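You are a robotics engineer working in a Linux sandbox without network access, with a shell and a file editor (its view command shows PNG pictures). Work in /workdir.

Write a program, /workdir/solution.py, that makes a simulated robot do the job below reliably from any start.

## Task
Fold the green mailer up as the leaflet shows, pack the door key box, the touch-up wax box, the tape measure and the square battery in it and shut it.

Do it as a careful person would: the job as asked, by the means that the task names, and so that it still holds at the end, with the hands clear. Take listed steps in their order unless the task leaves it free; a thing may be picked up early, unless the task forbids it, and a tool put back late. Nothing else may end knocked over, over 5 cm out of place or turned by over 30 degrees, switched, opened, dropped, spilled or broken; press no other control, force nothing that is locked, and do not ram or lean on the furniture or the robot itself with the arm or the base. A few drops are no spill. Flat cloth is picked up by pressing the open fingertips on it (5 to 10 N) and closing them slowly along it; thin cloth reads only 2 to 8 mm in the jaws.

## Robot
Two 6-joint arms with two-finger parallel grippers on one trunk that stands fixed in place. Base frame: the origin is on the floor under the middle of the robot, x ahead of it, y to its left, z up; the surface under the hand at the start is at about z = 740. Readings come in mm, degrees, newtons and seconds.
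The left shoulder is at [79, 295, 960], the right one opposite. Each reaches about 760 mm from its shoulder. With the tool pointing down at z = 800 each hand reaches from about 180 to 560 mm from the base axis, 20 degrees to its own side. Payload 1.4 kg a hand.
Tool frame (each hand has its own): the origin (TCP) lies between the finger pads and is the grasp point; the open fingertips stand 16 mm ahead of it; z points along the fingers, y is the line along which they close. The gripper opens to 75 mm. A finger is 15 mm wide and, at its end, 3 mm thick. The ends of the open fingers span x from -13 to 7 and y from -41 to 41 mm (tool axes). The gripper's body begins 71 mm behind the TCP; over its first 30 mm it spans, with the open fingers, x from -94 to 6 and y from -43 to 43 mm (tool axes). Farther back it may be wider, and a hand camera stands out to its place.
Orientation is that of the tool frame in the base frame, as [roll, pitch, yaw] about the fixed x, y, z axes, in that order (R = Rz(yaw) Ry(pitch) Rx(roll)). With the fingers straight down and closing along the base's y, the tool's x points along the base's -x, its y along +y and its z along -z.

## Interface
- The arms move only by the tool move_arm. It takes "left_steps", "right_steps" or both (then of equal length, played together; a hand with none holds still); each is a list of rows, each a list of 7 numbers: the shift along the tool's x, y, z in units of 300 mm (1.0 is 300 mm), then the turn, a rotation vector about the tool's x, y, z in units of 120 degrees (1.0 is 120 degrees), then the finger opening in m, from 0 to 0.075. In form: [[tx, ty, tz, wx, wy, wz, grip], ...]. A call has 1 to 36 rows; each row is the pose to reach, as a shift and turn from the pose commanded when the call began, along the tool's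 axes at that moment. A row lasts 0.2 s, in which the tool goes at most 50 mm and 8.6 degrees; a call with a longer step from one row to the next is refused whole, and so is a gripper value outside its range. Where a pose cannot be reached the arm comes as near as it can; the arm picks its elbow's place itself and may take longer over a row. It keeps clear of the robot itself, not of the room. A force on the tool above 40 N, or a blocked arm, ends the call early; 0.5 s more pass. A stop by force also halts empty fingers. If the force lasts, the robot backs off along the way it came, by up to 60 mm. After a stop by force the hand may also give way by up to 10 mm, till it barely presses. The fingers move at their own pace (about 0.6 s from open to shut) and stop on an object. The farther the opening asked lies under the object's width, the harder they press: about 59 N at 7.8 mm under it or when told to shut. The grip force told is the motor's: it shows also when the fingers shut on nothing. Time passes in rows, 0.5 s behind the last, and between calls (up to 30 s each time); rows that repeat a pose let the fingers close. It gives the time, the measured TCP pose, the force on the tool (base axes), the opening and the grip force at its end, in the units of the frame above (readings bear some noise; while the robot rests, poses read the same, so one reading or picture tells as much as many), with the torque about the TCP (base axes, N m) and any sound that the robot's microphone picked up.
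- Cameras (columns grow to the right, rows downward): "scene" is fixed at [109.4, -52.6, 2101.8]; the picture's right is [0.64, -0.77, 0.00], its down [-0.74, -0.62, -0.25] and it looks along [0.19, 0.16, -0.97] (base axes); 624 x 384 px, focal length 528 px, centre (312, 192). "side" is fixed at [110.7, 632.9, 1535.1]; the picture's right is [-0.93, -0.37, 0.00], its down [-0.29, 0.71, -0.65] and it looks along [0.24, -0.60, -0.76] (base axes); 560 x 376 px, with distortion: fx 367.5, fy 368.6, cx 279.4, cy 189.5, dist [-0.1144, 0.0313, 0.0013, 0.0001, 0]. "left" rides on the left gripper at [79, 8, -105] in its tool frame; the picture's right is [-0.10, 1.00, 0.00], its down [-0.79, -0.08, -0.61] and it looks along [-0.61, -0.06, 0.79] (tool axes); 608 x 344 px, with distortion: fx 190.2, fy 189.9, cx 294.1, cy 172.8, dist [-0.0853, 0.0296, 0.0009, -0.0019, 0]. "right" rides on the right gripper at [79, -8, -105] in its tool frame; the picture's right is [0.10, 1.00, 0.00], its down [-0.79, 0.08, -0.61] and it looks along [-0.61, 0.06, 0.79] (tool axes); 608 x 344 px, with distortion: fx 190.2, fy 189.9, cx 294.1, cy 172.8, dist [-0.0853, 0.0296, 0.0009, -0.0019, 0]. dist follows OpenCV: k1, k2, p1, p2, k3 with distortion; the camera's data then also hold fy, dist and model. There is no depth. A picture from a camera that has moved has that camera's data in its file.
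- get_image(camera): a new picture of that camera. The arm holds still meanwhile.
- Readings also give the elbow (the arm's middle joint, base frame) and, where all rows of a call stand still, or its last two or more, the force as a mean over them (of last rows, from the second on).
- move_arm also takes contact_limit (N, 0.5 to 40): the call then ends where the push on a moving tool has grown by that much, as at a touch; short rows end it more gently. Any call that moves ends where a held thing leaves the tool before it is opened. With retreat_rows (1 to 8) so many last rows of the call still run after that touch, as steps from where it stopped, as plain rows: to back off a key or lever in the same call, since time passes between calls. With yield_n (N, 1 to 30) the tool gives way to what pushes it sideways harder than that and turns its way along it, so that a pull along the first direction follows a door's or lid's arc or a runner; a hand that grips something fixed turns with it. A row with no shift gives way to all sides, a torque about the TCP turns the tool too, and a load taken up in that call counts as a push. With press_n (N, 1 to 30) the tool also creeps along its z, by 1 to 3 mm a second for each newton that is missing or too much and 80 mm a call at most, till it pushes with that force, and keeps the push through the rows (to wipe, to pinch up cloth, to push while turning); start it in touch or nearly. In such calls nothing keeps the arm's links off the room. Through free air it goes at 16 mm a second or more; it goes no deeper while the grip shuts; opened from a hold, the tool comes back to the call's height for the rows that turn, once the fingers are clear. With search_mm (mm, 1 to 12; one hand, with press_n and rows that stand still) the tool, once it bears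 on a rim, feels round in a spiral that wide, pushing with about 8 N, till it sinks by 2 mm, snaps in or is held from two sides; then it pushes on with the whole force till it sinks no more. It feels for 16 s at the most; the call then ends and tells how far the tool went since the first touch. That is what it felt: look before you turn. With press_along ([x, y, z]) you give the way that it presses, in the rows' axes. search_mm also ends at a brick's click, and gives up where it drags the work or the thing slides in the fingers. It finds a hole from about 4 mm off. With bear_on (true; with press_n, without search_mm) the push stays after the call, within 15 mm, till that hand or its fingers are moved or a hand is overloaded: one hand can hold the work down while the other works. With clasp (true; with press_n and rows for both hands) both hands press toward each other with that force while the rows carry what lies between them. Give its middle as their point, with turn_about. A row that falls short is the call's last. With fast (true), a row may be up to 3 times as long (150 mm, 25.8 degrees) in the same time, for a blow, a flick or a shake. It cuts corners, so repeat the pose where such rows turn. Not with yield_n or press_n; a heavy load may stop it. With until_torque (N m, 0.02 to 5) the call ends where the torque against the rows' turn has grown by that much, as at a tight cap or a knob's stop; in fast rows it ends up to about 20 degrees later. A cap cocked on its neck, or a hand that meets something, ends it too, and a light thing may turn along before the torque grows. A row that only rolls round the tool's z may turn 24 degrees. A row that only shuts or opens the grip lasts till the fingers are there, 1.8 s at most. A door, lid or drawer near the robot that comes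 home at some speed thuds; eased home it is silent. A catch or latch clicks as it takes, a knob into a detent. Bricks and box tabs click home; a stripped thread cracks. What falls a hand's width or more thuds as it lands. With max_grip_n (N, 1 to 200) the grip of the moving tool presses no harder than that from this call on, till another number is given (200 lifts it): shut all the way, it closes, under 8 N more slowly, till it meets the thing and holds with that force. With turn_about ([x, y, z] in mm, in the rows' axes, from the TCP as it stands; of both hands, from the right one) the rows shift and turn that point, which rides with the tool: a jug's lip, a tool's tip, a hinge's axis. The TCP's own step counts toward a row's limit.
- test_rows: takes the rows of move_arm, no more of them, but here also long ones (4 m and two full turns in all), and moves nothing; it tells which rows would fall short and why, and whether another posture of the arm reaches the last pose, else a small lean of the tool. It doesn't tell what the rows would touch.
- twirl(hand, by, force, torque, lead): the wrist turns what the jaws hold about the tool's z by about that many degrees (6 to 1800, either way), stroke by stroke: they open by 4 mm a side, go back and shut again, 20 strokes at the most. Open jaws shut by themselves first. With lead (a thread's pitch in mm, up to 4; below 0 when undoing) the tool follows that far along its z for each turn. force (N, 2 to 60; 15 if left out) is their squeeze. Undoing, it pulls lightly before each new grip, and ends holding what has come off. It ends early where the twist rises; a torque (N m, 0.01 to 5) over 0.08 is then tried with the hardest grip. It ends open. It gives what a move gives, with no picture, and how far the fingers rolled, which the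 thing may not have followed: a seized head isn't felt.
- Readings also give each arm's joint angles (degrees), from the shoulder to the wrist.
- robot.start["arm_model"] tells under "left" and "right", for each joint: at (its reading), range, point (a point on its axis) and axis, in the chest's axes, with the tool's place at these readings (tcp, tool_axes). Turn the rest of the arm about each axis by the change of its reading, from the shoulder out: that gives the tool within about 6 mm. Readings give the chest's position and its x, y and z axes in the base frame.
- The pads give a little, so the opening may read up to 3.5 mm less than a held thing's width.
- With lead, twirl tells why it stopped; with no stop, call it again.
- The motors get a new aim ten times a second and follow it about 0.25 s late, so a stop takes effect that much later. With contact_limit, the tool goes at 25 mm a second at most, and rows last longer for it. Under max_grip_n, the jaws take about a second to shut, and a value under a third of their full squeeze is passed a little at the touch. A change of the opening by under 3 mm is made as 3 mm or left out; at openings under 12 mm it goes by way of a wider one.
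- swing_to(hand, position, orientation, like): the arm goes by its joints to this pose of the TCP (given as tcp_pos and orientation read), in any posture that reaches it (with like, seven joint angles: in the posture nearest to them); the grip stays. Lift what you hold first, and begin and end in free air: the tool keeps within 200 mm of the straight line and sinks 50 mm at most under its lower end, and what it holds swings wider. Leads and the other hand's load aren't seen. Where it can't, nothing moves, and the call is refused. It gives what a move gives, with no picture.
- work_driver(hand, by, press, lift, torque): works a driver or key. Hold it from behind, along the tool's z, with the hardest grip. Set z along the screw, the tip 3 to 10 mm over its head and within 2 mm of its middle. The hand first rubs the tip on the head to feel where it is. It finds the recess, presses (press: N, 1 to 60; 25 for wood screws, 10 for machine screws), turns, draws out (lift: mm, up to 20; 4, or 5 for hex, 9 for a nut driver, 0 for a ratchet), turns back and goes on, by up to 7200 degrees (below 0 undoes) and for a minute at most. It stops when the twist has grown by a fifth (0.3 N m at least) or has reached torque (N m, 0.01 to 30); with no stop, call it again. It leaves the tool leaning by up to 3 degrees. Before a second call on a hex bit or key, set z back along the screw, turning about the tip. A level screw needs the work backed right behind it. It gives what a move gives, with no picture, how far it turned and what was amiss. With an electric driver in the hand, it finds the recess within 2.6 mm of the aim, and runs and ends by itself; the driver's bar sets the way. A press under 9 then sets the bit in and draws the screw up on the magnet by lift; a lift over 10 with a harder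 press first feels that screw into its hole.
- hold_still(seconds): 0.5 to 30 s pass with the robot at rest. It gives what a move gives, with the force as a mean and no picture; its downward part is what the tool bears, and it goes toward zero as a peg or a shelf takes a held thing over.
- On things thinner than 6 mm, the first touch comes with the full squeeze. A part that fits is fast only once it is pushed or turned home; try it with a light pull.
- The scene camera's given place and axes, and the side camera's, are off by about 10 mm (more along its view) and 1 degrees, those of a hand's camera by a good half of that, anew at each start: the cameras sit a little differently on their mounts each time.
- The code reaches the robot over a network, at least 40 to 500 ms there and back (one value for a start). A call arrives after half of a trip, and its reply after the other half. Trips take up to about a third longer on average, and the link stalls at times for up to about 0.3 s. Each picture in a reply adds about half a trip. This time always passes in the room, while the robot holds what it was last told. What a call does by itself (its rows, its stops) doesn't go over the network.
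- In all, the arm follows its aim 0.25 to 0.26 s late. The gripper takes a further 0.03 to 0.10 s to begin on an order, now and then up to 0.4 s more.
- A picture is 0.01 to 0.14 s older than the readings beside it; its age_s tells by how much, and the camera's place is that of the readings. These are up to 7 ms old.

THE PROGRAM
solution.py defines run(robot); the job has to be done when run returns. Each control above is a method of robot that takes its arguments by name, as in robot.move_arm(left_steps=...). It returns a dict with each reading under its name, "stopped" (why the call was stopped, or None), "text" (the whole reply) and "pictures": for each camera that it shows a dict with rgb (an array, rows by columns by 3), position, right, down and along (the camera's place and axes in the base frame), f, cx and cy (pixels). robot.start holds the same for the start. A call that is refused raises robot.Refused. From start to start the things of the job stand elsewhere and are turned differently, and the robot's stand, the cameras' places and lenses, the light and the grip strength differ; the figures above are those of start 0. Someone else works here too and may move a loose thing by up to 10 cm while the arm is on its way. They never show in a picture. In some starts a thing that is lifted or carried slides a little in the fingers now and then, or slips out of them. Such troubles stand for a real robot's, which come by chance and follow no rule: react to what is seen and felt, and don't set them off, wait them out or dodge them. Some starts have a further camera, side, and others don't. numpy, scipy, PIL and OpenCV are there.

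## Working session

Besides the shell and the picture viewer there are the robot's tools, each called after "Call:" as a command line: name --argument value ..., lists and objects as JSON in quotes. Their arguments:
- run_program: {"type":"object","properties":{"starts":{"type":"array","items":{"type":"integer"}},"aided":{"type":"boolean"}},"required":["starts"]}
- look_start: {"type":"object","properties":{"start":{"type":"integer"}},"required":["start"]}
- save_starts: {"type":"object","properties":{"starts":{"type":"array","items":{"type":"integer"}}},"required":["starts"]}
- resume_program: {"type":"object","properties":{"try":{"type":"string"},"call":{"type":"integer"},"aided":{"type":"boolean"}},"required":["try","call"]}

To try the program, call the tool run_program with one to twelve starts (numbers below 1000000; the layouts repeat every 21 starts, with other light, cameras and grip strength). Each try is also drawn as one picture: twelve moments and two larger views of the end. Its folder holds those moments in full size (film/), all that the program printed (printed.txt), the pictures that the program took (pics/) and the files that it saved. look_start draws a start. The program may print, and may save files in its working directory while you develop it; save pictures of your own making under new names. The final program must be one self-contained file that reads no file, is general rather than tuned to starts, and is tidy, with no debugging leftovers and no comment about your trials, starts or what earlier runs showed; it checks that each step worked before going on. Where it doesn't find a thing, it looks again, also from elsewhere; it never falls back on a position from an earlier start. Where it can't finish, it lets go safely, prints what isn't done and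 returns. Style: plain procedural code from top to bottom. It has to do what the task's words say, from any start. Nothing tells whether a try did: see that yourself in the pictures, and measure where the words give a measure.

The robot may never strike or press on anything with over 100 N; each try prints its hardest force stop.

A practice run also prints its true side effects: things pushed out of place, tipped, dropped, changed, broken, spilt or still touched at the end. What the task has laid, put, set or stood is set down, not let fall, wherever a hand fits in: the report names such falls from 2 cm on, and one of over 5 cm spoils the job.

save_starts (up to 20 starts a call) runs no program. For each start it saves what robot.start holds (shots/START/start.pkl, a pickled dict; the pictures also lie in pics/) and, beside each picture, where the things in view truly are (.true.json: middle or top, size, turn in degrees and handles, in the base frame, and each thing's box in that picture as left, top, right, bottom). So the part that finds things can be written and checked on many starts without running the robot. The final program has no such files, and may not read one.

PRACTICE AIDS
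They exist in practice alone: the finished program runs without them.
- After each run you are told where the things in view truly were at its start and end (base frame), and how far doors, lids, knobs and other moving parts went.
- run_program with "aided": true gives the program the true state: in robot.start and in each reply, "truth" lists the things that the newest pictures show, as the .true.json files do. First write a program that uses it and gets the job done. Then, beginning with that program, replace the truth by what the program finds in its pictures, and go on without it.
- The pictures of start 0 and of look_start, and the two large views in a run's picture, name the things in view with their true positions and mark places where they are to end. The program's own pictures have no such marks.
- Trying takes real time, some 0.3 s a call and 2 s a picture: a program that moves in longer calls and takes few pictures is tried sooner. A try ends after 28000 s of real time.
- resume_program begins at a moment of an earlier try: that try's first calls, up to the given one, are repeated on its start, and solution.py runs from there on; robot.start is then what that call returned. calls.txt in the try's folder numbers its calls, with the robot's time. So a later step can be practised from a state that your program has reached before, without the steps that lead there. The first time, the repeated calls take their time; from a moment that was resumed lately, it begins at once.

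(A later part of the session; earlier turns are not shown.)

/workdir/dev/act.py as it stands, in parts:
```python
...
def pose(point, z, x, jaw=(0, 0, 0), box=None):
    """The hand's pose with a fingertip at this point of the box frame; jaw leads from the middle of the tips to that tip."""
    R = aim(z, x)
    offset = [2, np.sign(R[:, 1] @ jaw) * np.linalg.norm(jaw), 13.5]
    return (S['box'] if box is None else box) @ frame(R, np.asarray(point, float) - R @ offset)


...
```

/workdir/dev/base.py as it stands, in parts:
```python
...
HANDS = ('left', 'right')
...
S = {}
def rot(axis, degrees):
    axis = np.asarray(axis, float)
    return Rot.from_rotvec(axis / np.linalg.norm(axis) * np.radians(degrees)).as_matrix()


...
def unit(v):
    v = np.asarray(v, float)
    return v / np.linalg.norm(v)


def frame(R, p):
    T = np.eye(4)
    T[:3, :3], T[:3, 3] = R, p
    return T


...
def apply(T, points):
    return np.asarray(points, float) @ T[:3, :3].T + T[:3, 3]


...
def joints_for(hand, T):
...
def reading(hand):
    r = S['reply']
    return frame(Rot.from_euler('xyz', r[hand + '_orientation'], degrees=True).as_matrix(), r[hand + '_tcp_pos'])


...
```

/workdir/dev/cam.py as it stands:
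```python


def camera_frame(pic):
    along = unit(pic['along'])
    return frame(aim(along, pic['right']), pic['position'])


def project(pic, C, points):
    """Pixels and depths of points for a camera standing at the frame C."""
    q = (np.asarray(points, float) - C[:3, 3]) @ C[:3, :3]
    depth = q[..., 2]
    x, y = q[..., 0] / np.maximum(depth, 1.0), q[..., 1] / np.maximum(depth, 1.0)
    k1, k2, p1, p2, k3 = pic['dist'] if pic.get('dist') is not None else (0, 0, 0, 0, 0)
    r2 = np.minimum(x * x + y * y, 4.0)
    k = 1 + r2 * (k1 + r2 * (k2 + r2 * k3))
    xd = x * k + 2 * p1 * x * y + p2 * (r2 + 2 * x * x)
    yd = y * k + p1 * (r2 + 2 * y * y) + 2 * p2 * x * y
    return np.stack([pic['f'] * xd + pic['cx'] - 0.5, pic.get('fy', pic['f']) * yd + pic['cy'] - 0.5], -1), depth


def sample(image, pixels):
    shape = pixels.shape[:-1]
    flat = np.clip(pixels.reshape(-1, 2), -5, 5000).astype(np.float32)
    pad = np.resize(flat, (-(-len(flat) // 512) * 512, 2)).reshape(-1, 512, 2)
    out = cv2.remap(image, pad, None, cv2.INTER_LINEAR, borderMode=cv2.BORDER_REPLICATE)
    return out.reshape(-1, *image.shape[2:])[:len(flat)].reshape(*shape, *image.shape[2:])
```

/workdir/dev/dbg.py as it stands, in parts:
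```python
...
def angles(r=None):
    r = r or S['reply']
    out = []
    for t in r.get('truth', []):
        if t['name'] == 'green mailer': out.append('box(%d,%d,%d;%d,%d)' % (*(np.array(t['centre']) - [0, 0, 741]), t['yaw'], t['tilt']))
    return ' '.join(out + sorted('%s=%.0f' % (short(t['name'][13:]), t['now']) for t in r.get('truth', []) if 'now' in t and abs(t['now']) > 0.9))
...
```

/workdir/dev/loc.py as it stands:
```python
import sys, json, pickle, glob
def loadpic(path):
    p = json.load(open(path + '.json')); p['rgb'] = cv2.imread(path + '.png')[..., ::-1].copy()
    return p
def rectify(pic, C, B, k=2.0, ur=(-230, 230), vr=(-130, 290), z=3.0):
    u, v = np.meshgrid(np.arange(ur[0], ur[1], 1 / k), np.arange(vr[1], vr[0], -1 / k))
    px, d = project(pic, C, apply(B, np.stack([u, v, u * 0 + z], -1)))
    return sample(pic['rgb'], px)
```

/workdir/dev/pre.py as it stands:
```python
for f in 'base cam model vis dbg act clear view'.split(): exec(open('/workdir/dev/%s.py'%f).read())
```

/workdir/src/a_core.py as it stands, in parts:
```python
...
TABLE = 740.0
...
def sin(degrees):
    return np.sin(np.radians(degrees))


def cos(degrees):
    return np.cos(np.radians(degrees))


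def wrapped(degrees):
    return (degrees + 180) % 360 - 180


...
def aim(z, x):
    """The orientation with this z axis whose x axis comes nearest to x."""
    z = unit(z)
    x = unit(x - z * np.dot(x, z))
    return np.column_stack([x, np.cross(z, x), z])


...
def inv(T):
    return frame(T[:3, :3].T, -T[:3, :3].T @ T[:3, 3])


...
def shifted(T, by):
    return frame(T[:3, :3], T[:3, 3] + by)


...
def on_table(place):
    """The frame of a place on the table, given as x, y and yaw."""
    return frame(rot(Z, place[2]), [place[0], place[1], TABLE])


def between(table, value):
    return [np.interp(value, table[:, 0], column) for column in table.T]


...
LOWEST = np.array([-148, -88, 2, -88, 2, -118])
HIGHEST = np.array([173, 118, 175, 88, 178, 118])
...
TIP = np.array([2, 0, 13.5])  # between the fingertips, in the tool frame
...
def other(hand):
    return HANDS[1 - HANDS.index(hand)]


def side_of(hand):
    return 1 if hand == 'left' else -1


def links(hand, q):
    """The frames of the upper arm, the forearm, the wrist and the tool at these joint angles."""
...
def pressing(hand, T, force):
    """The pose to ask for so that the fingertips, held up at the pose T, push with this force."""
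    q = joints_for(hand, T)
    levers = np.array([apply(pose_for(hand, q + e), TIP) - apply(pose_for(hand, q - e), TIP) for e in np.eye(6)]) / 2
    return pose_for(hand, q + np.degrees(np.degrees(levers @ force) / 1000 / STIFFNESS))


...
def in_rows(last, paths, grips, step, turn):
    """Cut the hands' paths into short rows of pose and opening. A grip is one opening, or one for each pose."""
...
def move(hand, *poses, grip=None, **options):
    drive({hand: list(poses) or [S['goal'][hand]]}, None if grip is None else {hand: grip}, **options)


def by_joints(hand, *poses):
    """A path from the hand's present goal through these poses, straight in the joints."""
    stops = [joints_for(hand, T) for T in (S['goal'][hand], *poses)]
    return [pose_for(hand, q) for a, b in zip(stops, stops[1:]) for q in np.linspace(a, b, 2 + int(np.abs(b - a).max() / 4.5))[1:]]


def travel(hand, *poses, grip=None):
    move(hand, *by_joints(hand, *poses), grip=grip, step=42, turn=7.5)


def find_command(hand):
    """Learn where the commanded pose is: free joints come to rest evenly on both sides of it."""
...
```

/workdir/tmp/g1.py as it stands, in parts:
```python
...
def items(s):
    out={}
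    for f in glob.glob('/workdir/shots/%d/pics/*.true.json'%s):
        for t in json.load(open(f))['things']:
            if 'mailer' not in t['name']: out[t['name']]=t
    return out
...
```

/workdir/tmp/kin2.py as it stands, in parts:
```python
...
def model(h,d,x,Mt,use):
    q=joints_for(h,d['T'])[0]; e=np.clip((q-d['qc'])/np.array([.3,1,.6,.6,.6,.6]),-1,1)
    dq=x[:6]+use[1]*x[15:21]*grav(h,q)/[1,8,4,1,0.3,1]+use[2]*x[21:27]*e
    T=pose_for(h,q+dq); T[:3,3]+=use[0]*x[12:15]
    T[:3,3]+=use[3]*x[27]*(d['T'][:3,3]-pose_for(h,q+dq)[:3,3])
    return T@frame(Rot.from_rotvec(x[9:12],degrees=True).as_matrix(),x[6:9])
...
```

```bash
cd /workdir/src; cat > b_model.py <<'E'
# ---------------------------------------------------------------- the shapes of the mailer and of the robot

CARD = 2.9
MIDDLE = np.array([0, 55, 0])  # of the flat blank


def mirrored(points):
    return [(-u, v) for u, v in points[::-1]]


def panels():
    """Each panel of the flat blank: its parent, a point and the axis of its crease, and its corners."""
    front = [(0.1, -100.5), (5.5, -102), (9.5, -106), (11, -111.5), (85, -111.5), (85, -54)]
    tuck = [(71.5, 216.5), (71.5, 250), (70, 257), (66, 263), (60, 267), (53, 268)]
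    ear = [(85, 57), (130, 57), (133, 60.5), (133, 95), (109, 108), (85, 110.5)]
    wing = [(77, 113), (85, 115), (94, 119.5), (106, 130), (117, 144), (125, 159), (125, 192), (77, 209)]
    table = {}
    for name, parent, v, half in (('base', None, 0, [(88.3, -54), (88.3, 54)]), ('front', 'base', -54, front),
                                  ('back', 'base', 54, [(85, 54), (85, 111.7)]),
                                  ('lid', 'back', 111.7, [(77, 111.7), (77, 216.5)]), ('tuck', 'lid', 216.5, tuck)):
        table[name] = parent, v * Y, np.sign(v) * X, half + mirrored(half)
    for name, parent, u, corners in (
            ('front ear', 'front', 85, [(u, -v) for u, v in ear[::-1]]), ('back ear', 'back', 85, ear), ('wing', 'lid', 77, wing),
            ('outer', 'base', 88.3, [(88.3, -54.3), (146.3, -54.3), (146.3, 54.3), (88.3, 54.3)]),
            ('top', 'outer', 146.3, [(146.3, -51), (153.2, -51), (153.2, 51), (146.3, 51)]),
            ('inner', 'top', 153.2, [(153.2, -50.5), (207.5, -47.5), (207.5, 47.5), (153.2, 50.5)])):
        for s, side in ((1, 'right '), (-1, 'left ')):
            table[side + name] = parent if parent in table else side + parent, s * u * X, -s * Y, corners if s > 0 else mirrored(corners)
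    return table


PANELS = panels()
FOLDS = list(PANELS)[1:]


def panel_frames(folds):
    """Where each panel's flat coordinates come to lie in the box frame at these fold angles."""
    frames = {'base': np.eye(4)}
    for name in FOLDS:
        parent, crease, axis, _ = PANELS[name]
        R, pivot = rot(axis, folds.get(name, 0.0)), crease + CARD / 2 * Z
        frames[name] = frames[parent] @ frame(R, pivot - R @ pivot)
    return frames


def rims(spacing=4.5):
    """Points all round each panel: the panel's number, the point and the outward normal."""
    samples = []
    for number, (*_, corners) in enumerate(PANELS.values()):
        corners = np.pad(np.array(corners, float), ((0, 0), (0, 1)))
        for a, b in zip(corners, np.roll(corners, -1, 0)):
            count = max(1, round(np.linalg.norm(b - a) / spacing))
            samples += [(number, a + (i + 0.5) / count * (b - a), unit(np.cross(b - a, Z))) for i in range(count)]
    return map(np.array, zip(*samples))


RIM_PANEL, RIM_POINT, RIM_NORMAL = rims()


def folded(box, folds, points, numbers=RIM_PANEL):
    """Where these points of the numbered panels are in the room."""
    frames = (box @ np.array(list(panel_frames(folds).values())))[numbers]
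    return np.einsum('nij,nj->ni', frames[:, :3, :3], points) + frames[:, :3, 3]


# The outline of a finger as its camera sees it, from the inner face of the jaw.
FINGER = np.array([(-47.1, 1.9, -35.2), (-16.1, -0.2, -0.7), (-3.3, -0.4, 12.8), (5.1, -0.4, 13.4), (8.4, 1.4, 14.5),
                   (7.9, 6.9, -13.9), (8.3, 21.7, -50.3), (11.3, 21.2, -61.0)])

# Balls that fill the upper arm, the forearm, the wrist and the hand: link, centre and radius.
BALLS = np.array([(0, 0, 0, z, 48) for z in range(0, 281, 40)] + [(1, x, 0, 60, 36) for x in range(0, 246, 35)]
                 + [(2, 37, 0, 29, 20), (2, 75, 0, 0, 30), (2, 75, 0, 40, 30), (2, 77, 0, 83, 34), (3, -44, 0, -160, 30), (3, -44, 0, -120, 28)]
                 + [(3, x, y, -84, 18) for x in (-9, -45, -80) for y in (-28, 0, 28)]
                 + [(3, 10, 0, -120, 11), (3, 32, 0, -120, 11), (3, 54, 0, -118, 11), (3, 82, 0, -116, 19)], float)
FINGER_BALLS = np.array([(1, 2, 7, 7), (-6, 3, -12, 12), (-12, 7, -35, 18), (-8, 10, -55, 15), (-40, 6, -55, 15)], float)


def bulk(hand, T, opening):
    """Centres and radii of the balls that fill an arm with its hand at this pose."""
    frames = links(hand, joints_for(hand, T))
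    jaw = FINGER_BALLS[:, :3] + opening / 2 * Y
    centres = [apply(frames[int(ball[0])], ball[1:4]) for ball in BALLS]
    return np.vstack([centres, apply(T, jaw), apply(T, jaw * [1, -1, 1])]), np.r_[BALLS[:, 4], FINGER_BALLS[:, 3], FINGER_BALLS[:, 3]]


E
cat > /workdir/tmp/t1.py <<'E'
for f in 'a_core b_model'.split(): exec(open('/workdir/src/%s.py'%f).read())
exec(open('/workdir/dev/cam.py').read())
import pickle
old={}; exec(open('/workdir/dev/base.py').read()+open('/workdir/dev/model.py').read(),old)
f={n:np.random.uniform(0,100) for n in FOLDS}
print(max(np.abs(old['panel_frames'](f)[n]-panel_frames(f)[n]).max() for n in FOLDS), len(RIM_POINT), FOLDS)
for i,n in enumerate(PANELS):
    k=RIM_PANEL==i; c=RIM_POINT[k].mean(0); print(n, (((RIM_POINT[k]-c)*RIM_NORMAL[k]).sum(1)>0).mean(), end='; ')
out=[]
for s,cam in ((0,'scene'),(0,'side'),(8,'scene'),(3,'scene')):
    r=pickle.load(open('/workdir/shots/%d/start.pkl'%s,'rb')); S['reply']=r; p=r['pictures'][cam]; im=cv2.resize(p['rgb'][...,::-1],(624*2,384*2) if cam=='scene' else (1120,752))
    for h in HANDS:
        P,R=bulk(h,reading(h),75); px,d=project(p,camera_frame(p),P)
        for a,b in zip(px,R*p['f']/d): cv2.circle(im,tuple((a*2).astype(int)),int(b*2),(0,0,255),1)
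    out.append(cv2.resize(im,(800,492)))
cv2.imwrite('/workdir/tmp/m.png',np.vstack([np.hstack(out[:2]),np.hstack(out[2:])]))
E
python3 /workdir/tmp/t1.py
```

```text
5.684341886080802e-14 1191 ['front', 'back', 'lid', 'tuck', 'right front ear', 'left front ear', 'right back ear', 'left back ear', 'right wing', 'left wing', 'right outer', 'left outer', 'right top', 'left top', 'right inner', 'left inner']
base 1.0; front 0.9805825242718447; back 1.0; lid 1.0; tuck 1.0; right front ear 1.0; left front ear 1.0; right back ear 1.0; left back ear 1.0; right wing 1.0; left wing 1.0; right outer 1.0; left outer 1.0; right top 1.0; left top 1.0; right inner 1.0; left inner 1.0; 
```

View /workdir/tmp/m.png

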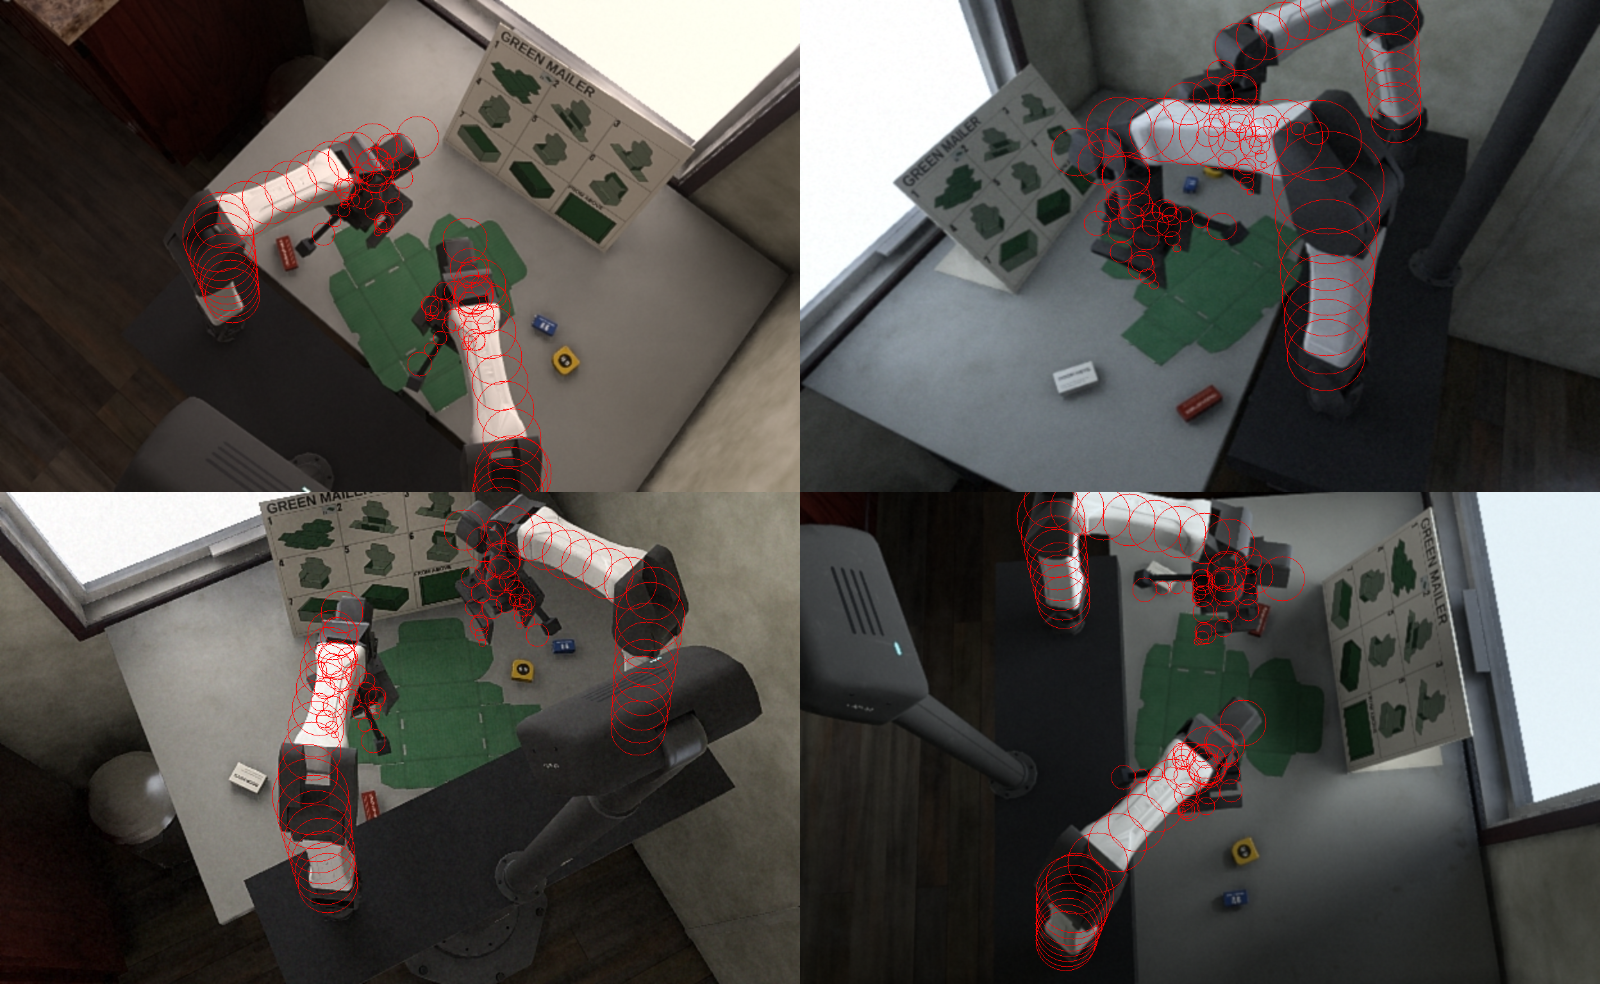

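```bash
cd /workdir/src; sed -i 's/(-40, 6, -55, 15)\], float)/(-40, 6, -55, 15), (-72, 6, -62, 15)], float)/' b_model.py
cat > d_fold.py <<'E'
# ---------------------------------------------------------------- poses

WORK = np.array([400.0, 0.0, -90.0])  # where the mailer is finished, with its lid away from the robot


def pose(point, z, x, jaw=(0, 0, 0), box=None):
    """The hand's pose with its tips at this point of the box frame; jaw leads from their middle to the tip that is meant."""
    R = aim(z, x)
    tip = TIP + np.sign(R[:, 1] @ jaw) * np.linalg.norm(jaw) * Y
    return (on_table(S['place']) if box is None else box) @ frame(R, point - R @ tip)


def in_box(*vector):
    return rot(Z, S['place'][2]) @ vector


def expect(condition, trouble):
    if not condition:
        raise RuntimeError(trouble)


# ---------------------------------------------------------------- laying the blank crosswise

def drag_blank(goal, limit):
    """Slide the flat blank toward the goal under one fingertip of each hand, by 50 degrees at most and not beyond x = limit."""
    start, turn = on_table(S['place']), wrapped(goal[2] - S['place'][2])
    boxes = []
    for share in np.linspace(0, 50 / max(abs(turn), 50), 7):
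        R = rot(Z, S['place'][2] + share * turn)
        box = frame(R, (1 - share) * apply(start, MIDDLE) + share * apply(on_table(goal), MIDDLE) - R @ MIDDLE)
        boxes.append(shifted(box, X * min(0, limit - apply(box, RIM_POINT)[:, 0].max())) if share else box)
    spots = np.array([(u, v, CARD) for u in range(-190, 191, 10) for v in range(-90, 251, 10)
                      if abs(u) < 60 or (abs(v) < 35 and not 70 < abs(u) < 100) or (abs(u) < 115 and 70 < abs(v) < 90)])
    tracks = np.stack([apply(box, spots) for box in boxes], 1)
    paths = {}
    for hand in HANDS:
        liked = [np.clip(limit - 220, 350, 400), tracks[:, :, 1].mean() + 110 * side_of(hand)]
        track = tracks[np.argmin((((tracks[:, :, :2] - liked) * [1, 1.3]) ** 2).sum(2).max(1))]
        lag = 16 * (track[-1] - track[-2]) / max(3, np.linalg.norm(track[-1] - track[-2]))
        paths[hand] = [upright(hand, point - 9 * Z, 15) for point in [*track, track[-1] + lag]]
    drive({hand: by_joints(hand, shifted(paths[hand][0], 100 * Z)) for hand in HANDS}, dict.fromkeys(HANDS, 0), 42, 7.5)
    drive({hand: [shifted(paths[hand][0], 34 * Z)] for hand in HANDS})
    drive({hand: paths[hand][:1] for hand in HANDS}, step=6)
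    drive(paths, step=8, rest=1)
    drive({hand: [shifted(paths[hand][-2], 24 * Z)] for hand in HANDS}, step=5)
    drive({hand: [shifted(paths[hand][-2], 100 * Z)] for hand in HANDS})
    S['place'] = np.r_[boxes[-1][:2, 3], S['place'][2] + np.clip(turn, -50, 50)]


# ---------------------------------------------------------------- the front and back walls

def across(v, z, lean, jaw=0.0, beyond=20, box=None):
    """A pose over the blank lying crosswise, a little beyond its middle, with the fingers pointing toward the lid by lean."""
    near = -np.sign(cos(S['place'][2]))
    return pose([-near * beyond, v, z], [0, sin(lean), -cos(lean)], near * X, jaw * Y, box)


def on_front(angle, radius=34, raised=0):
    """The hand gripping the front wall at this angle, with the base raised about the back crease."""
    box = on_table(S['place']) @ inv(panel_frames({'back': raised})['back'])
    return across(-54 - radius * cos(angle), CARD / 2 + radius * sin(angle), 90 - angle, box=box)


def behind(end, radius, angle, lean):
    """The shut fingers against the outside of the front wall (end -1) or of the back wall (end 1)."""
    return across(end * (54 + radius * cos(angle) + 4 * sin(angle)), CARD / 2 + radius * sin(angle) - 4 * cos(angle), -end * lean)


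def lift_front_edge(hand):
    """Pinch the front wall between its edge and the base and roll the hand, so that the edge stays raised."""
    travel(hand, across(-42, 70, 2.5, 37.5, 28), grip=75)
    move(hand, across(-42, 25, 2.5, 37.5, 28))
    move(hand, across(-42, -38, 2.5, 37.5, 28), step=6, rest=1)
    move(hand, grip=0, max_grip_n=12, rest=3)
    jaw = width(hand) / 2
    expect(jaw > 22, "the fingers missed the front wall's edge")
    move(hand, across(-42, -38, -22, jaw, 28), turn=3, rest=15)
    move(hand, across(-42, -10, -22, jaw, 28), step=8)
    move(hand, grip=75, rest=1)
    move(hand, across(-42, 30, -22, 37.5, 28), step=10, max_grip_n=200)


def crease_long_walls(hand):
    """Take the front wall by its raised edge, bend the back crease by lifting the base, then bend the front crease."""
    back = other(hand)
    travel(back, across(130, 100, -30), grip=0)
    drive({hand: [across(-90, 70, 10), across(-150, 40, 60, -17), across(-130, 15, 60, -17)],
           back: [across(100, 50, -30), across(85, 20, -30)]}, {hand: 34})
    drive({hand: [across(-124, 5, 60, -17), across(-122, -4, 60, -17)],
           back: [across(85, 1, -30), pressing(back, across(85, 0, -30), -14 * Z)]}, step=5)
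    move(hand, across(-88, -4, 60, -17), step=5, rest=1)
    move(hand, on_front(30), grip=0, rest=3)
    expect(width(hand) > 1.2, 'the fingers did not get under the front wall')
    move(hand, *[on_front(30 - a / 4, raised=a) for a in range(10, 71, 10)], rest=2)
    move(back, across(85, 1, -30), across(85, 15, -30), step=8)
    drive({hand: [on_front(30 - a / 4, raised=a) for a in (60, 45, 30, 15, 0)],
           back: [across(100, 50, -30), across(130, 100, -30), across(140, 140, -30)]})
    move(hand, *[on_front(a) for a in (45, 60, 75, 90, 105, 115, 100, 85, 70, 60)])
    move(hand, grip=30, rest=1)
    move(hand, on_front(60, 90))
    S['folds'].update(front=60, back=35)


def overfold_long_walls(hand):
    """Press both long walls far over and hold them there, so that they spring back to upright."""
    back = other(hand)
    drive({hand: by_joints(hand, across(-140, 80, 45)), back: by_joints(back, across(60, 170, -25))}, dict.fromkeys(HANDS, 0), 42, 7.5)
    drive({hand: [behind(-1, 45, 25, 55)], back: [across(40, 110, -25), across(24, 18, -25)]})
    move(back, across(24, 1, -25), pressing(back, across(24, 0, -25), -14 * Z), step=5)
    front = [pressing(hand, behind(-1, 42, angle, lean), in_box(0, inward, -down))
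             for angle, lean, inward, down in ((60, 55, 1, 0), (90, 55, 4, 1), (115, 50, 4.5, 4), (138, 50, 3, 7.5))]
    move(hand, *front, step=6, rest=3)
    move(back, across(24, 1, -25), across(24, 20, -25), step=8)
    move(back, across(80, 120, -25), across(220, 190, -40), across(300, 130, -55), across(290, 40, -60), across(210, 35, -60))
    move(back, *[behind(1, *p) for p in ((150, 28, 60), (150, 45, 60), (145, 62, 60), (100, 70, 60), (65, 75, 60), (45, 82, 55))], step=12)
    rear = [pressing(back, behind(1, 42, angle, lean), in_box(0, -inward, -down))
            for angle, lean, inward, down in ((90, 50, 3, 1), (115, 40, 4.5, 4), (140, 25, 3, 8))]
    move(back, *rear, step=6, rest=3)
    S['reply'] = S['robot'].hold_still(seconds=25)
    move(back, *rear[::-1], behind(1, 45, 70, 55), across(130, 60, -55), step=10)
    move(hand, *front[::-1], across(-140, 70, 45), step=10)
    drive({hand: [across(-160, 150, 40)], back: [across(210, 120, -45)]})
    S['folds'].update(front=84, back=83)


# ---------------------------------------------------------------- holding the mailer by its front wall

def over_front(hand, u, z, lean, wall, out=0):
    """The hand astride the front wall, which stands at the angle wall, with its camera and its lean toward its own side."""
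    s = -side_of(hand)
    box = on_table(S['place']) @ frame(rot(X, 90 - wall), -54 * Y)
    return pose([s * u, -out, z], [-s * sin(lean), 0, -cos(lean)], s * X, box=box)


def holding(hand, wall):
    return over_front(hand, 44, 38, 36, wall)


def slide_to_work(hand):
    """Slide the mailer in the hand to the working place, turning it before moving it away from the robot."""
    start, held = S['place'], inv(on_table(S['place'])) @ S['goal'][hand]
    way = np.r_[WORK[:2] - start[:2], wrapped(WORK[2] - start[2])]
    places = [start + way * [share ** 2, share, share] for share in np.linspace(0, 1, 7)]
    move(hand, *[shifted(on_table(place) @ held, 2 * Z) for place in places], step=12, turn=3.5, rest=1)
    S['place'] = WORK.copy()


def turn_mailer(hand):
    wall = S['folds']['front']
    travel(hand, over_front(hand, 30, 270, 0, 90), grip=60)
    move(hand, over_front(hand, 30, 80, 0, wall, 5))
    move(hand, over_front(hand, 30, 34, 0, wall, 5), step=10)
    move(hand, over_front(hand, 30, 34, 0, wall), grip=0, rest=3)
    expect(width(hand) > 1.2, 'the fingers missed the front wall')
    slide_to_work(hand)
    move(hand, grip=50, rest=1)
    move(hand, over_front(hand, 30, 100, 0, wall))


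def take_front(hand, wall):
    """Grip the front wall, set it to this angle and press the mailer down with it."""
    now = S['folds']['front']
    wide = over_front(hand, 44, 38, 36, now, 4)
    travel(hand, shifted(wide, in_box(-side_of(hand) * 90, -25, 80)), grip=54)
    move(hand, shifted(wide, 45 * Z))
    move(hand, wide, step=10)
    move(hand, holding(hand, now), grip=0, rest=3)
    expect(width(hand) > 1.2, 'the fingers missed the front wall')
    S['holder'] = hand
    slide_to_work(hand)
    move(hand, pressing(hand, holding(hand, wall), -10 * Z), step=6)
    S['folds']['front'] = wall


def release_front():
    hand, S['holder'] = S['holder'], None
    loose = holding(hand, S['folds']['front'])
    move(hand, loose, step=8)
    move(hand, grip=44, rest=1)
    move(hand, shifted(loose, 45 * Z), shifted(loose, in_box(-side_of(hand) * 90, -25, 80)))


# ---------------------------------------------------------------- ears and wings

# The flap's angle, the hand's lean outward and toward the robot, its twist and the fingertips' height.
EAR_COURSE = {'back': np.array([(-35, 42, -15, 0, 23), (10, 42, -12, 0, 23), (45, 42, 0, 0, 27), (90, 38, 20, 10, 30),
                                (125, 32, 28, 10, 28), (160, 28, 32, 10, 27)]),
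              'front': np.array([(-35, 30, 10, 20, 24), (0, 30, 10, 20, 24), (45, 30, 5, 20, 27), (90, 30, 0, 15, 27),
                                 (125, 25, -5, 15, 27), (148, 25, -10, 15, 27)])}
WING_COURSE = np.array([(0, 55, -15, 0, 108), (45, 50, 0, 0, 108), (90, 42, 20, 10, 108), (125, 38, 30, 10, 108), (175, 34, 38, 10, 108)])


def on_flap(hand, u, v, course, angle):
    s = -side_of(hand)
    _, out, near, twist, z = between(course, angle)
    return pose([s * u, v, z], [-s * sin(out) / cos(out), sin(near) / cos(near), -1], [-s * cos(twist), -sin(twist), 0])


def fold_ear(hand, wall):
    """Push the ear of the front or back wall round with the shut fingers, far enough to stay turned in."""
    s, end = -side_of(hand), 1 if wall == 'back' else -1
    angles = np.arange(-35, 161, 15)
    path = [on_flap(hand, 85 + 36 * cos(a) + 6 * sin(a), end * (58 - 36 * sin(a) + 6 * cos(a)), EAR_COURSE[wall], a) for a in angles]
    pushes = [pressing(hand, T, in_box(-s * sin(a), -end * cos(a), 0) * np.clip(a / 10, 0, 2.5)) for T, a in zip(path, angles)]
    travel(hand, shifted(path[0], in_box(s * 70, 0, 50)), grip=0)
    move(hand, shifted(path[0], in_box(s * 40, 0, 10)), path[0])
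    move(hand, *pushes, step=6, turn=3.5, rest=12)
    move(hand, *path[:-7:-1], shifted(path[-7], in_box(s * 70, 0, 20)), step=15)
    S['folds'][f'{hand} {wall} ear'] = 90


def fold_wing(hand):
    s = -side_of(hand)
    angles = np.arange(0, 166, 15)
    path = [on_flap(hand, 77 + 39 * cos(a) + 3 * sin(a), 54 - 6 * cos(a) - 39 * sin(a), WING_COURSE, a) for a in angles]
    pushes = [pressing(hand, T, 4.5 * in_box(-s * sin(a), -cos(a), 0)) for T, a in zip(path, angles)]
    travel(hand, shifted(path[0], in_box(s * 110, -30, 30)), grip=0)
    move(hand, shifted(path[0], in_box(s * 50, 30, 10)), shifted(path[0], in_box(0, 30, 0)))
    move(hand, *pushes, step=5, turn=3, rest=12)
    move(hand, *path[:3:-1], shifted(path[4], in_box(s * 80, -10, 20)), step=15)
    S['folds'][hand + ' wing'] = 92


# ---------------------------------------------------------------- the side walls

# The angle of the outer wall and of the roll over it, the hand's lean outward and toward the robot, and its opening.
ROLL = ((65, 45, 60, 10, 40), (80, 60, 58, 15, 66), (90, 80, 52, 20, 72), (92, 100, 42, 25, 64), (92, 120, 30, 25, 54),
        (92, 140, 18, 25, 42), (92, 160, 8, 25, 28), (91, 170, 4, 25, 19), (90, 180, -2, 25, 12))


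def from_side(hand, u, v, z, lean, near=0, jaw=0.0):
    """A pose at the mailer's end on the hand's own side; with jaw, the point is the inner fingertip."""
    s = -side_of(hand)
    R = rot(Y, s * lean) @ rot(X, near)
    return pose([s * u, v, z], R @ -Z, R @ -Y, R @ X * -s * jaw)


def right_back_wall(hand):
    """Push the back wall upright from behind."""
    way = [from_side(hand, 200, -5, 50, 58), from_side(hand, 190, 88, 35, 70, 10), from_side(hand, 75, 88, 35, 70, 10)]
    move(hand, *way, grip=0)
    move(hand, from_side(hand, 75, 52, 35, 70, 10), way[2], step=6)
    move(hand, *way[1::-1])


def get_under_flap(hand):
    """Lift the mailer a little and slide the shut fingers under its side flap."""
    holder = other(hand)
    low = holding(holder, 88)
    drive({holder: [low, shifted(low, 32 * Z)], hand: [from_side(hand, 240, -28, 60, 50), from_side(hand, 240, -28, 25, 50)]}, {hand: 0}, 15)
    move(hand, from_side(hand, 230, -28, 6, 50), from_side(hand, 196, -28, 6, 56), step=10)
    drive({holder: [shifted(low, 28 * Z), low, pressing(holder, low, -12 * Z)],
           hand: [from_side(hand, 190, -25, 30, 60), from_side(hand, 175, -20, 40, 60), from_side(hand, 160, -15, 46, 60)]}, step=8)


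def crease_wall_top(hand):
    """Raise the side flap and press it level over the ears."""
    s = -side_of(hand)
    course = ((143, 64, 64, 1, 0), (119, 78, 68, 2, 0), (92, 83, 72, 3, 0), (78, 81, 76, 5, 2), (69, 73, 80, 4, 5), (66, 64, 82, 2, 8), (66, 60, 82, 2, 10))
    move(hand, *[pressing(hand, from_side(hand, u, -5, z, lean, 10), in_box(-s * inward, 0, -down)) for u, z, lean, inward, down in course], step=5, rest=18)
    move(hand, *[from_side(hand, u, -5, z, lean, 10) for u, z, lean in ((68, 72, 80), (85, 85, 74), (120, 80, 66), (150, 60, 60))], step=10)


def roll_side_wall(hand):
    """Roll the inner wall down into the mailer with one fingertip while the other finger backs the outer wall."""
    move(hand, from_side(hand, 160, -10, 60, 60, 5), step=15)
    for outer, roll, lean, near, opening in ROLL:
        inner = panel_frames({'right outer': outer, 'right top': roll / 2, 'right inner': roll / 2})['right inner']
        u, _, z = apply(inner, [193, 0, -2 * cos(roll / 2)])
        move(hand, from_side(hand, u, -10, z, lean, near, opening / 2), grip=opening, step=6, turn=3)


def seat_side_wall(hand):
    """Pinch the double wall and tip it inward till both its tabs have clicked."""
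    for z in (36, 46, 52, 49):
        if S['clicks'] >= 2:
            break
        move(hand, from_side(hand, 85, -5, z, 6, 25), grip=18, step=5, rest=1)
        move(hand, grip=0, rest=3)
        for lean in (-10, -18):
            move(hand, pressing(hand, from_side(hand, 85, -5, z, lean, 25), -8 * Z), step=4, turn=3, rest=1)
        move(hand, from_side(hand, 85, -5, z, -8, 25), grip=20, step=5, turn=4)
    move(hand, grip=24, rest=1)
    move(hand, from_side(hand, 85, -5, 60, 0, 25), from_side(hand, 100, -20, 100, 10, 25), from_side(hand, 190, -20, 130, 30, 15), grip=30)
    S['folds'].update({hand + ' outer': 90, hand + ' top': 88, hand + ' inner': 92, 'back': 89})


# ---------------------------------------------------------------- the lid

# The angles of the lid and the tuck flap, the hand's lean toward the robot, its opening, its push toward and round the crease.
CLOSING = ((0, 60, 8, 60, 2, 0.5), (2, 76, 6, 58, 5, 1), (4, 92, 3, 52, 6, 0.5), (4, 100, 0, 39, 6, 0), (5, 112, 0, 33, 5, 0),
           (6, 120, 0, 28, 4, 0.5), (20, 120, 8, 28, 3, 2), (35, 120, 18, 28, 2.5, 2), (50, 120, 29, 28, 1.5, 2),
           (62, 120, 37, 28, 1, 2), (71, 120, 43, 28, 0.5, 2))


def lid_frame(panel, lid, tuck=0):
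    return panel_frames({'back': 90, 'lid': lid, 'tuck': tuck})[panel]


def holding_tuck(hand, lid, tuck, out=0, slant=12):
    s = -side_of(hand)
    return pose([s * (44 + out), 246, CARD / 2], [-s * cos(slant), -sin(slant), 0], -Y, box=on_table(S['place']) @ lid_frame('tuck', lid, tuck))


def crease_tuck(hand):
    travel(hand, holding_tuck(hand, 0, 0, 60), grip=50)
    move(hand, holding_tuck(hand, 0, 0), step=12)
    move(hand, grip=0, rest=3)
    expect(width(hand) > 1.2, 'the fingers missed the tuck flap')
    path = [holding_tuck(hand, -a / 7, a) for a in range(10, 106, 5)]
    move(hand, *path, turn=4, rest=15)
    move(hand, *path[:7:-1], holding_tuck(hand, 0, 55), turn=5)
    move(hand, grip=24, rest=1)
    move(hand, holding_tuck(hand, 0, 55, 120))
    S['folds']['tuck'] = 53


def astride_lid(hand, point, near, jaw):
    s = -side_of(hand)
    R = rot(X, near) @ rot(Y, s * 30)
    return pose(point + s * 5 * X, R @ -Z, R @ X * s, R @ Y * jaw)


def on_tuck(hand, lid, tuck, near, opening, inward=0, closing=0):
    """The front fingertip on the tuck flap, pushing toward the lid's crease and round it."""
    point = apply(lid_frame('tuck', lid, tuck), [0, np.interp(tuck, [55, 100], [257, 252]), -1])
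    radial = unit([0, 54, 58] - point)
    return pressing(hand, astride_lid(hand, point, near, -opening / 2), in_box(*inward * radial + closing * np.cross(radial, X)))


def on_lid(hand, lid, near, opening, force=0):
    """The rear fingertip on the lid."""
    point = apply(lid_frame('lid', lid), [0, 185, -1])
    return pressing(hand, astride_lid(hand, point, near, opening / 2), force * in_box(0, -cos(lid), -sin(lid)))


def shut_lid(hand):
    """Pinch the tuck flap against the lid, lead it in behind the front wall and press the lid home."""
    start = on_tuck(hand, 0, 52, 10, 60)
    travel(hand, shifted(start, in_box(-side_of(hand) * 150, -30, 30)), grip=60)
    move(hand, shifted(start, 25 * Z), shifted(start, 8 * Z), max_grip_n=9)
    for row in CLOSING:
        move(hand, on_tuck(hand, *row), grip=row[3], step=6, turn=3)
    for lid, near, opening, force in ((72, 25, 42, 3), (74, 10, 56, 4), (80, 0, 66, 6), (90, 0, 66, 10)):
        move(hand, on_lid(hand, lid, near, opening, force), grip=opening, step=5, turn=3)
    move(hand, rest=15, max_grip_n=200)
    move(hand, on_lid(hand, 90, 0, 66), shifted(on_lid(hand, 90, 0, 66), 60 * Z), step=8)
    S['folds'].update(lid=91, tuck=89)


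E
cat >> a_core.py <<'E'
def upright(hand, point, lean):
    """The pose with the tips at this point of the room, the hand leaning toward its own side and its camera toward the robot."""
    R = aim([0, -side_of(hand) * sin(lean), -cos(lean)], -X)
    return frame(R, point - R @ TIP)


def lookout(hand):
    return upright(hand, [390, 225 * side_of(hand), 965], 30)


def stand_back(*hands):
    """Take the hands to their lookouts, where they are out of the way and their cameras see the mailer."""
    away = [hand for hand in hands if not np.allclose(S['goal'][hand], lookout(hand), atol=0.5)]
    if away:
        drive({hand: by_joints(hand, lookout(hand)) for hand in away}, dict.fromkeys(away, 75), 42, 7.5, rest=1)
    for hand in sorted(S['astray'] & set(hands)):
        find_command(hand)


E
cat > /workdir/dev/chk.py <<'E'
# offline checker: fake robot that follows the goal poses
import sys, inspect
for f in SRC.split(): exec(open('/workdir/src/%s.py' % f).read())
from scipy.spatial import cKDTree
np.set_printoptions(precision=0, suppress=True, linewidth=200)
_o = {}
for f in 'base cam model vis dbg act clear view'.split(): exec(open('/workdir/dev/%s.py' % f).read(), _o)
short = _o['short']
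LEAF = [((635, 140), (545, -265)), ((578, 420), (578, -260))]
def leaf_gap(P):
    g = 1e9
    for a, b in LEAF:
        a, b = np.array(a, float), np.array(b, float); t = unit(np.r_[b - a, 0]); n = np.cross(Z, t); up = cos(25) * Z + sin(25) * n; m = np.cross(up, t)
        q = P - np.r_[a, 740]; s, h, d = q @ t, q @ up, q @ (cos(25) * n - sin(25) * Z)
        e = np.hypot(np.maximum(0, np.maximum(-s, s - np.linalg.norm(b - a))), np.maximum(0, h - 300))
        g = min(g, np.where(e > 0, np.hypot(e, d), -d).min())
    return g
NEAR = 12; ROWS = []; QUIET = False; ITEMS_AT = []
def audit(tag, transit, seq):
    worst = {}
    def low(k, v): worst[k] = min(worst.get(k, 1e9), v)
    F = panel_frames(S['folds']); box = on_table(S['place'])
    for st, moving in seq:
        parts = {h: _o['hand_parts'](h, *st[h]) for h in HANDS}
        allp = {h: np.vstack(list(parts[h].values())) for h in HANDS}
        low('pair', cKDTree(allp['left'][::3]).query(allp['right'][::3])[0].min())
        for h in moving:
            T, w = st[h]; q = joints_for(h, T); H = h[0].upper()
            m = np.r_[np.minimum(q - LOWEST, HIGHEST - q), q[2] - 30]; low(H + ' J%d' % m.argmin(), m.min())
            low(H + ' slab', _o['body_gap'](_o['spheres'](h, T, w)[0])); low(H + ' leaf', leaf_gap(allp[h]))
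            for k, P in parts[h].items():
                if k[0] != 'f': low('%s %s~table' % (H, k), P[:, 2].min() - TABLE)
                out = P[(np.abs(P[:, 1]) > 310) & (P[:, 0] > 290)]
                if len(out): low('%s %s~item' % (H, k), out[:, 2].min() - TABLE - 17)
                if transit:
                    for n in PANELS: low('%s %s~%s' % (H, k, short(n)), _o['panel_gap'](P[::2], box @ F[n], PANELS[n][3]))
    lim = lambda k: 8 if ' J' in k else 20 if k == 'pair' else 15 if 'slab' in k or 'leaf' in k else 6 if 'table' in k or 'item' in k else NEAR
    bad = ['%s %.0f' % kv for kv in worst.items() if kv[1] < lim(kv[0])]
    if bad and not QUIET: print('  ', tag, '(%d rows):' % len(seq), ', '.join(bad))
def drive(paths, grips=None, step=25.0, turn=5.0, rest=0, **options):
    rows = in_rows(S['goal'], paths, grips or {}, step, turn); n = len(list(rows.values())[0])
    S['time'] = S.get('time', 0) + 0.2 * (n + rest) + 1.0
    st = [f for f in inspect.stack()[1:5] if f.function not in ('move', 'travel', 'drive')][0]
    seq = [({h: rows[h][i] if h in rows else (S['goal'][h], S['grip'][h]) for h in HANDS}, list(rows)) for i in sorted(set(range(0, n, 2)) | {n - 1})]
    if not QUIET: audit('%s:%d' % (st.function, st.lineno), step >= 40 or st.function in ALWAYS, seq)
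    for h in rows: S['goal'][h], S['grip'][h] = rows[h][-1]
ALWAYS = ()
def width(hand): return 70 if inspect.stack()[1].function == 'lift_front_edge' else 3
def where(hand): return S['goal'][hand]
class Fake:
    def hold_still(s, **k): pass
S.update(robot=Fake(), goal={h: lookout(h) for h in HANDS}, grip=dict.fromkeys(HANDS, 75), astray=set(), clicks=0, folds=dict.fromkeys(FOLDS, 0.0), holder=None, carrying=None)
def show(tag=''):
    _o['SHOTS'].append((tag, panel_frames(S['folds']), on_table(S['place']), {h: _o['hand_parts'](h, S['goal'][h], S['grip'][h]) for h in HANDS}))
render = _o['render']
E
cat > /workdir/tmp/c1.py <<'E'
SRC='a_core b_model d_fold'
exec(open('/workdir/dev/chk.py').read())
def st(f,*a):
    print(f.__name__,*a); f(*a)
def back(): stand_back(*[h for h in HANDS if h!=S['holder']])
S['place']=np.array([360,60,180.])
st(lift_front_edge,'left'); st(crease_long_walls,'left'); back(); st(overfold_long_walls,'left'); back(); st(turn_mailer,'right'); back()
st(take_front,'right',83); st(fold_ear,'left','back'); st(fold_ear,'left','front'); back(); release_front(); back()
st(take_front,'left',83); st(fold_ear,'right','back'); st(fold_ear,'right','front'); back(); S['folds']['back']=68
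travel('right',from_side('right',200,-5,90,50))
for f in right_back_wall,get_under_flap,crease_wall_top,right_back_wall,roll_side_wall,seat_side_wall: st(f,'right')
back(); release_front(); back(); st(take_front,'right',90); travel('left',from_side('left',200,-5,90,50))
for f in get_under_flap,crease_wall_top,roll_side_wall,seat_side_wall: st(f,'left')
back(); st(crease_tuck,'left'); back(); st(fold_wing,'left'); back(); release_front(); back(); st(take_front,'left',90); st(fold_wing,'right'); back(); release_front(); back(); st(shut_lid,'right'); back()
print(S['time'])
E
cd /workdir; time python3 tmp/c1.py
```

```text
lift_front_edge left
crease_long_walls left
overfold_long_walls left
turn_mailer right
   turn_mailer:150 (9 rows): R J3 -19
   turn_mailer:151 (4 rows): pair 3, R J3 -17, R J6 -16
   turn_mailer:152 (3 rows): pair 4, R J6 -16
   turn_mailer:153 (1 rows): pair 18, R J6 -16
   slide_to_work:144 (16 rows): pair 7, R J6 -16
take_front right 83
fold_ear left back
   fold_ear:206 (3 rows): L leaf 1
   fold_ear:207 (18 rows): L leaf 1
fold_ear left front
take_front left 83
fold_ear right back
   fold_ear:206 (3 rows): R leaf -29
   fold_ear:207 (18 rows): R leaf -26
fold_ear right front
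right_back_wall right
   right_back_wall:241 (6 rows): R leaf -2
   right_back_wall:242 (7 rows): R leaf 8
   right_back_wall:243 (5 rows): R leaf -6
get_under_flap right
crease_wall_top right
   crease_wall_top:260 (18 rows): R body~table 0
right_back_wall right
   right_back_wall:241 (7 rows): R leaf -6
   right_back_wall:242 (7 rows): R leaf 8
   right_back_wall:243 (5 rows): R leaf -6
roll_side_wall right
seat_side_wall right
   seat_side_wall:281 (2 rows): pair 19
   seat_side_wall:281 (2 rows): pair 20
take_front right 90
get_under_flap left
crease_wall_top left
   crease_wall_top:260 (18 rows): L body~table 0
roll_side_wall left
seat_side_wall left
   seat_side_wall:281 (2 rows): pair 8
   seat_side_wall:282 (4 rows): pair 14
   seat_side_wall:281 (2 rows): pair 9
   seat_side_wall:282 (4 rows): pair 13
   seat_side_wall:281 (2 rows): pair 9
   seat_side_wall:282 (4 rows): pair 14
   seat_side_wall:281 (2 rows): pair 9
   seat_side_wall:282 (4 rows): pair 14
crease_tuck left
   crease_tuck:311 (21 rows): L J3 -6
   crease_tuck:312 (8 rows): L J3 -6
   crease_tuck:314 (3 rows): L J5 4
fold_wing left
take_front left 90
fold_wing right
   fold_wing:218 (4 rows): R leaf 7
   fold_wing:219 (24 rows): R leaf 8
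shut_lid right
664.8000000000001
real	0m14.167s
user	0m14.110s
sys	0m0.096s
```

```bash
cd /workdir; grep -h "taken\|turned\|^hold\|pressed" runs/036*/log.txt | cut -c1-150; cat > tmp/l2.py <<'E'
exec(open('/workdir/dev/pre.py').read()); exec(open('/workdir/dev/loc.py').read())
from scipy.optimize import least_squares
# corners read from pictures: TL, TR, BR, BL
im=[]
for s,c in ((0,'scene'),(0,'side'),(29,'scene'),(3,'scene')):
    p=loadpic('shots/%d/pics/000_%s'%(s,c)); i=cv2.resize((255*(p['rgb'][...,::-1]/255.)**.75).astype(np.uint8),None,fx=1.25,fy=1.25); c=np.zeros((480,780,3),np.uint8); c[:i.shape[0],:i.shape[1]]=i; im.append(c)
cv2.imwrite('tmp/m.png',np.vstack([np.hstack(im[:2]),np.hstack(im[2:])]))
E
python3 tmp/l2.py
```

```text
hold l[-18 -98  15] w0 F[ 1 -1  2] r[-18  27  -1] w0 F[-1  0 17] box(375,72,0;176,0) BW=29 FW=53 
pressed l[-15 -27  22] w0 F[ 1 -2  8] r[-22  33  29] w0 F[5 9 9] box(374,61,0;174,0) BW=139 FW=136 LBE=-6 LFE=-2 RFE=-2 
taken r[ 34 -53  32] w2 F[4 4 2] box(369,40,1;173,0) BW=80 FW=84 LFE=-1 RBE=-1 RFE=-1 
turned r[ 28 -56  33] w2 F[-6  5 -2] box(417,3,2;-91,1) BW=79 FW=84 LFE=-1 RBE=-1 RFE=-1 
CKPT turned 64
```

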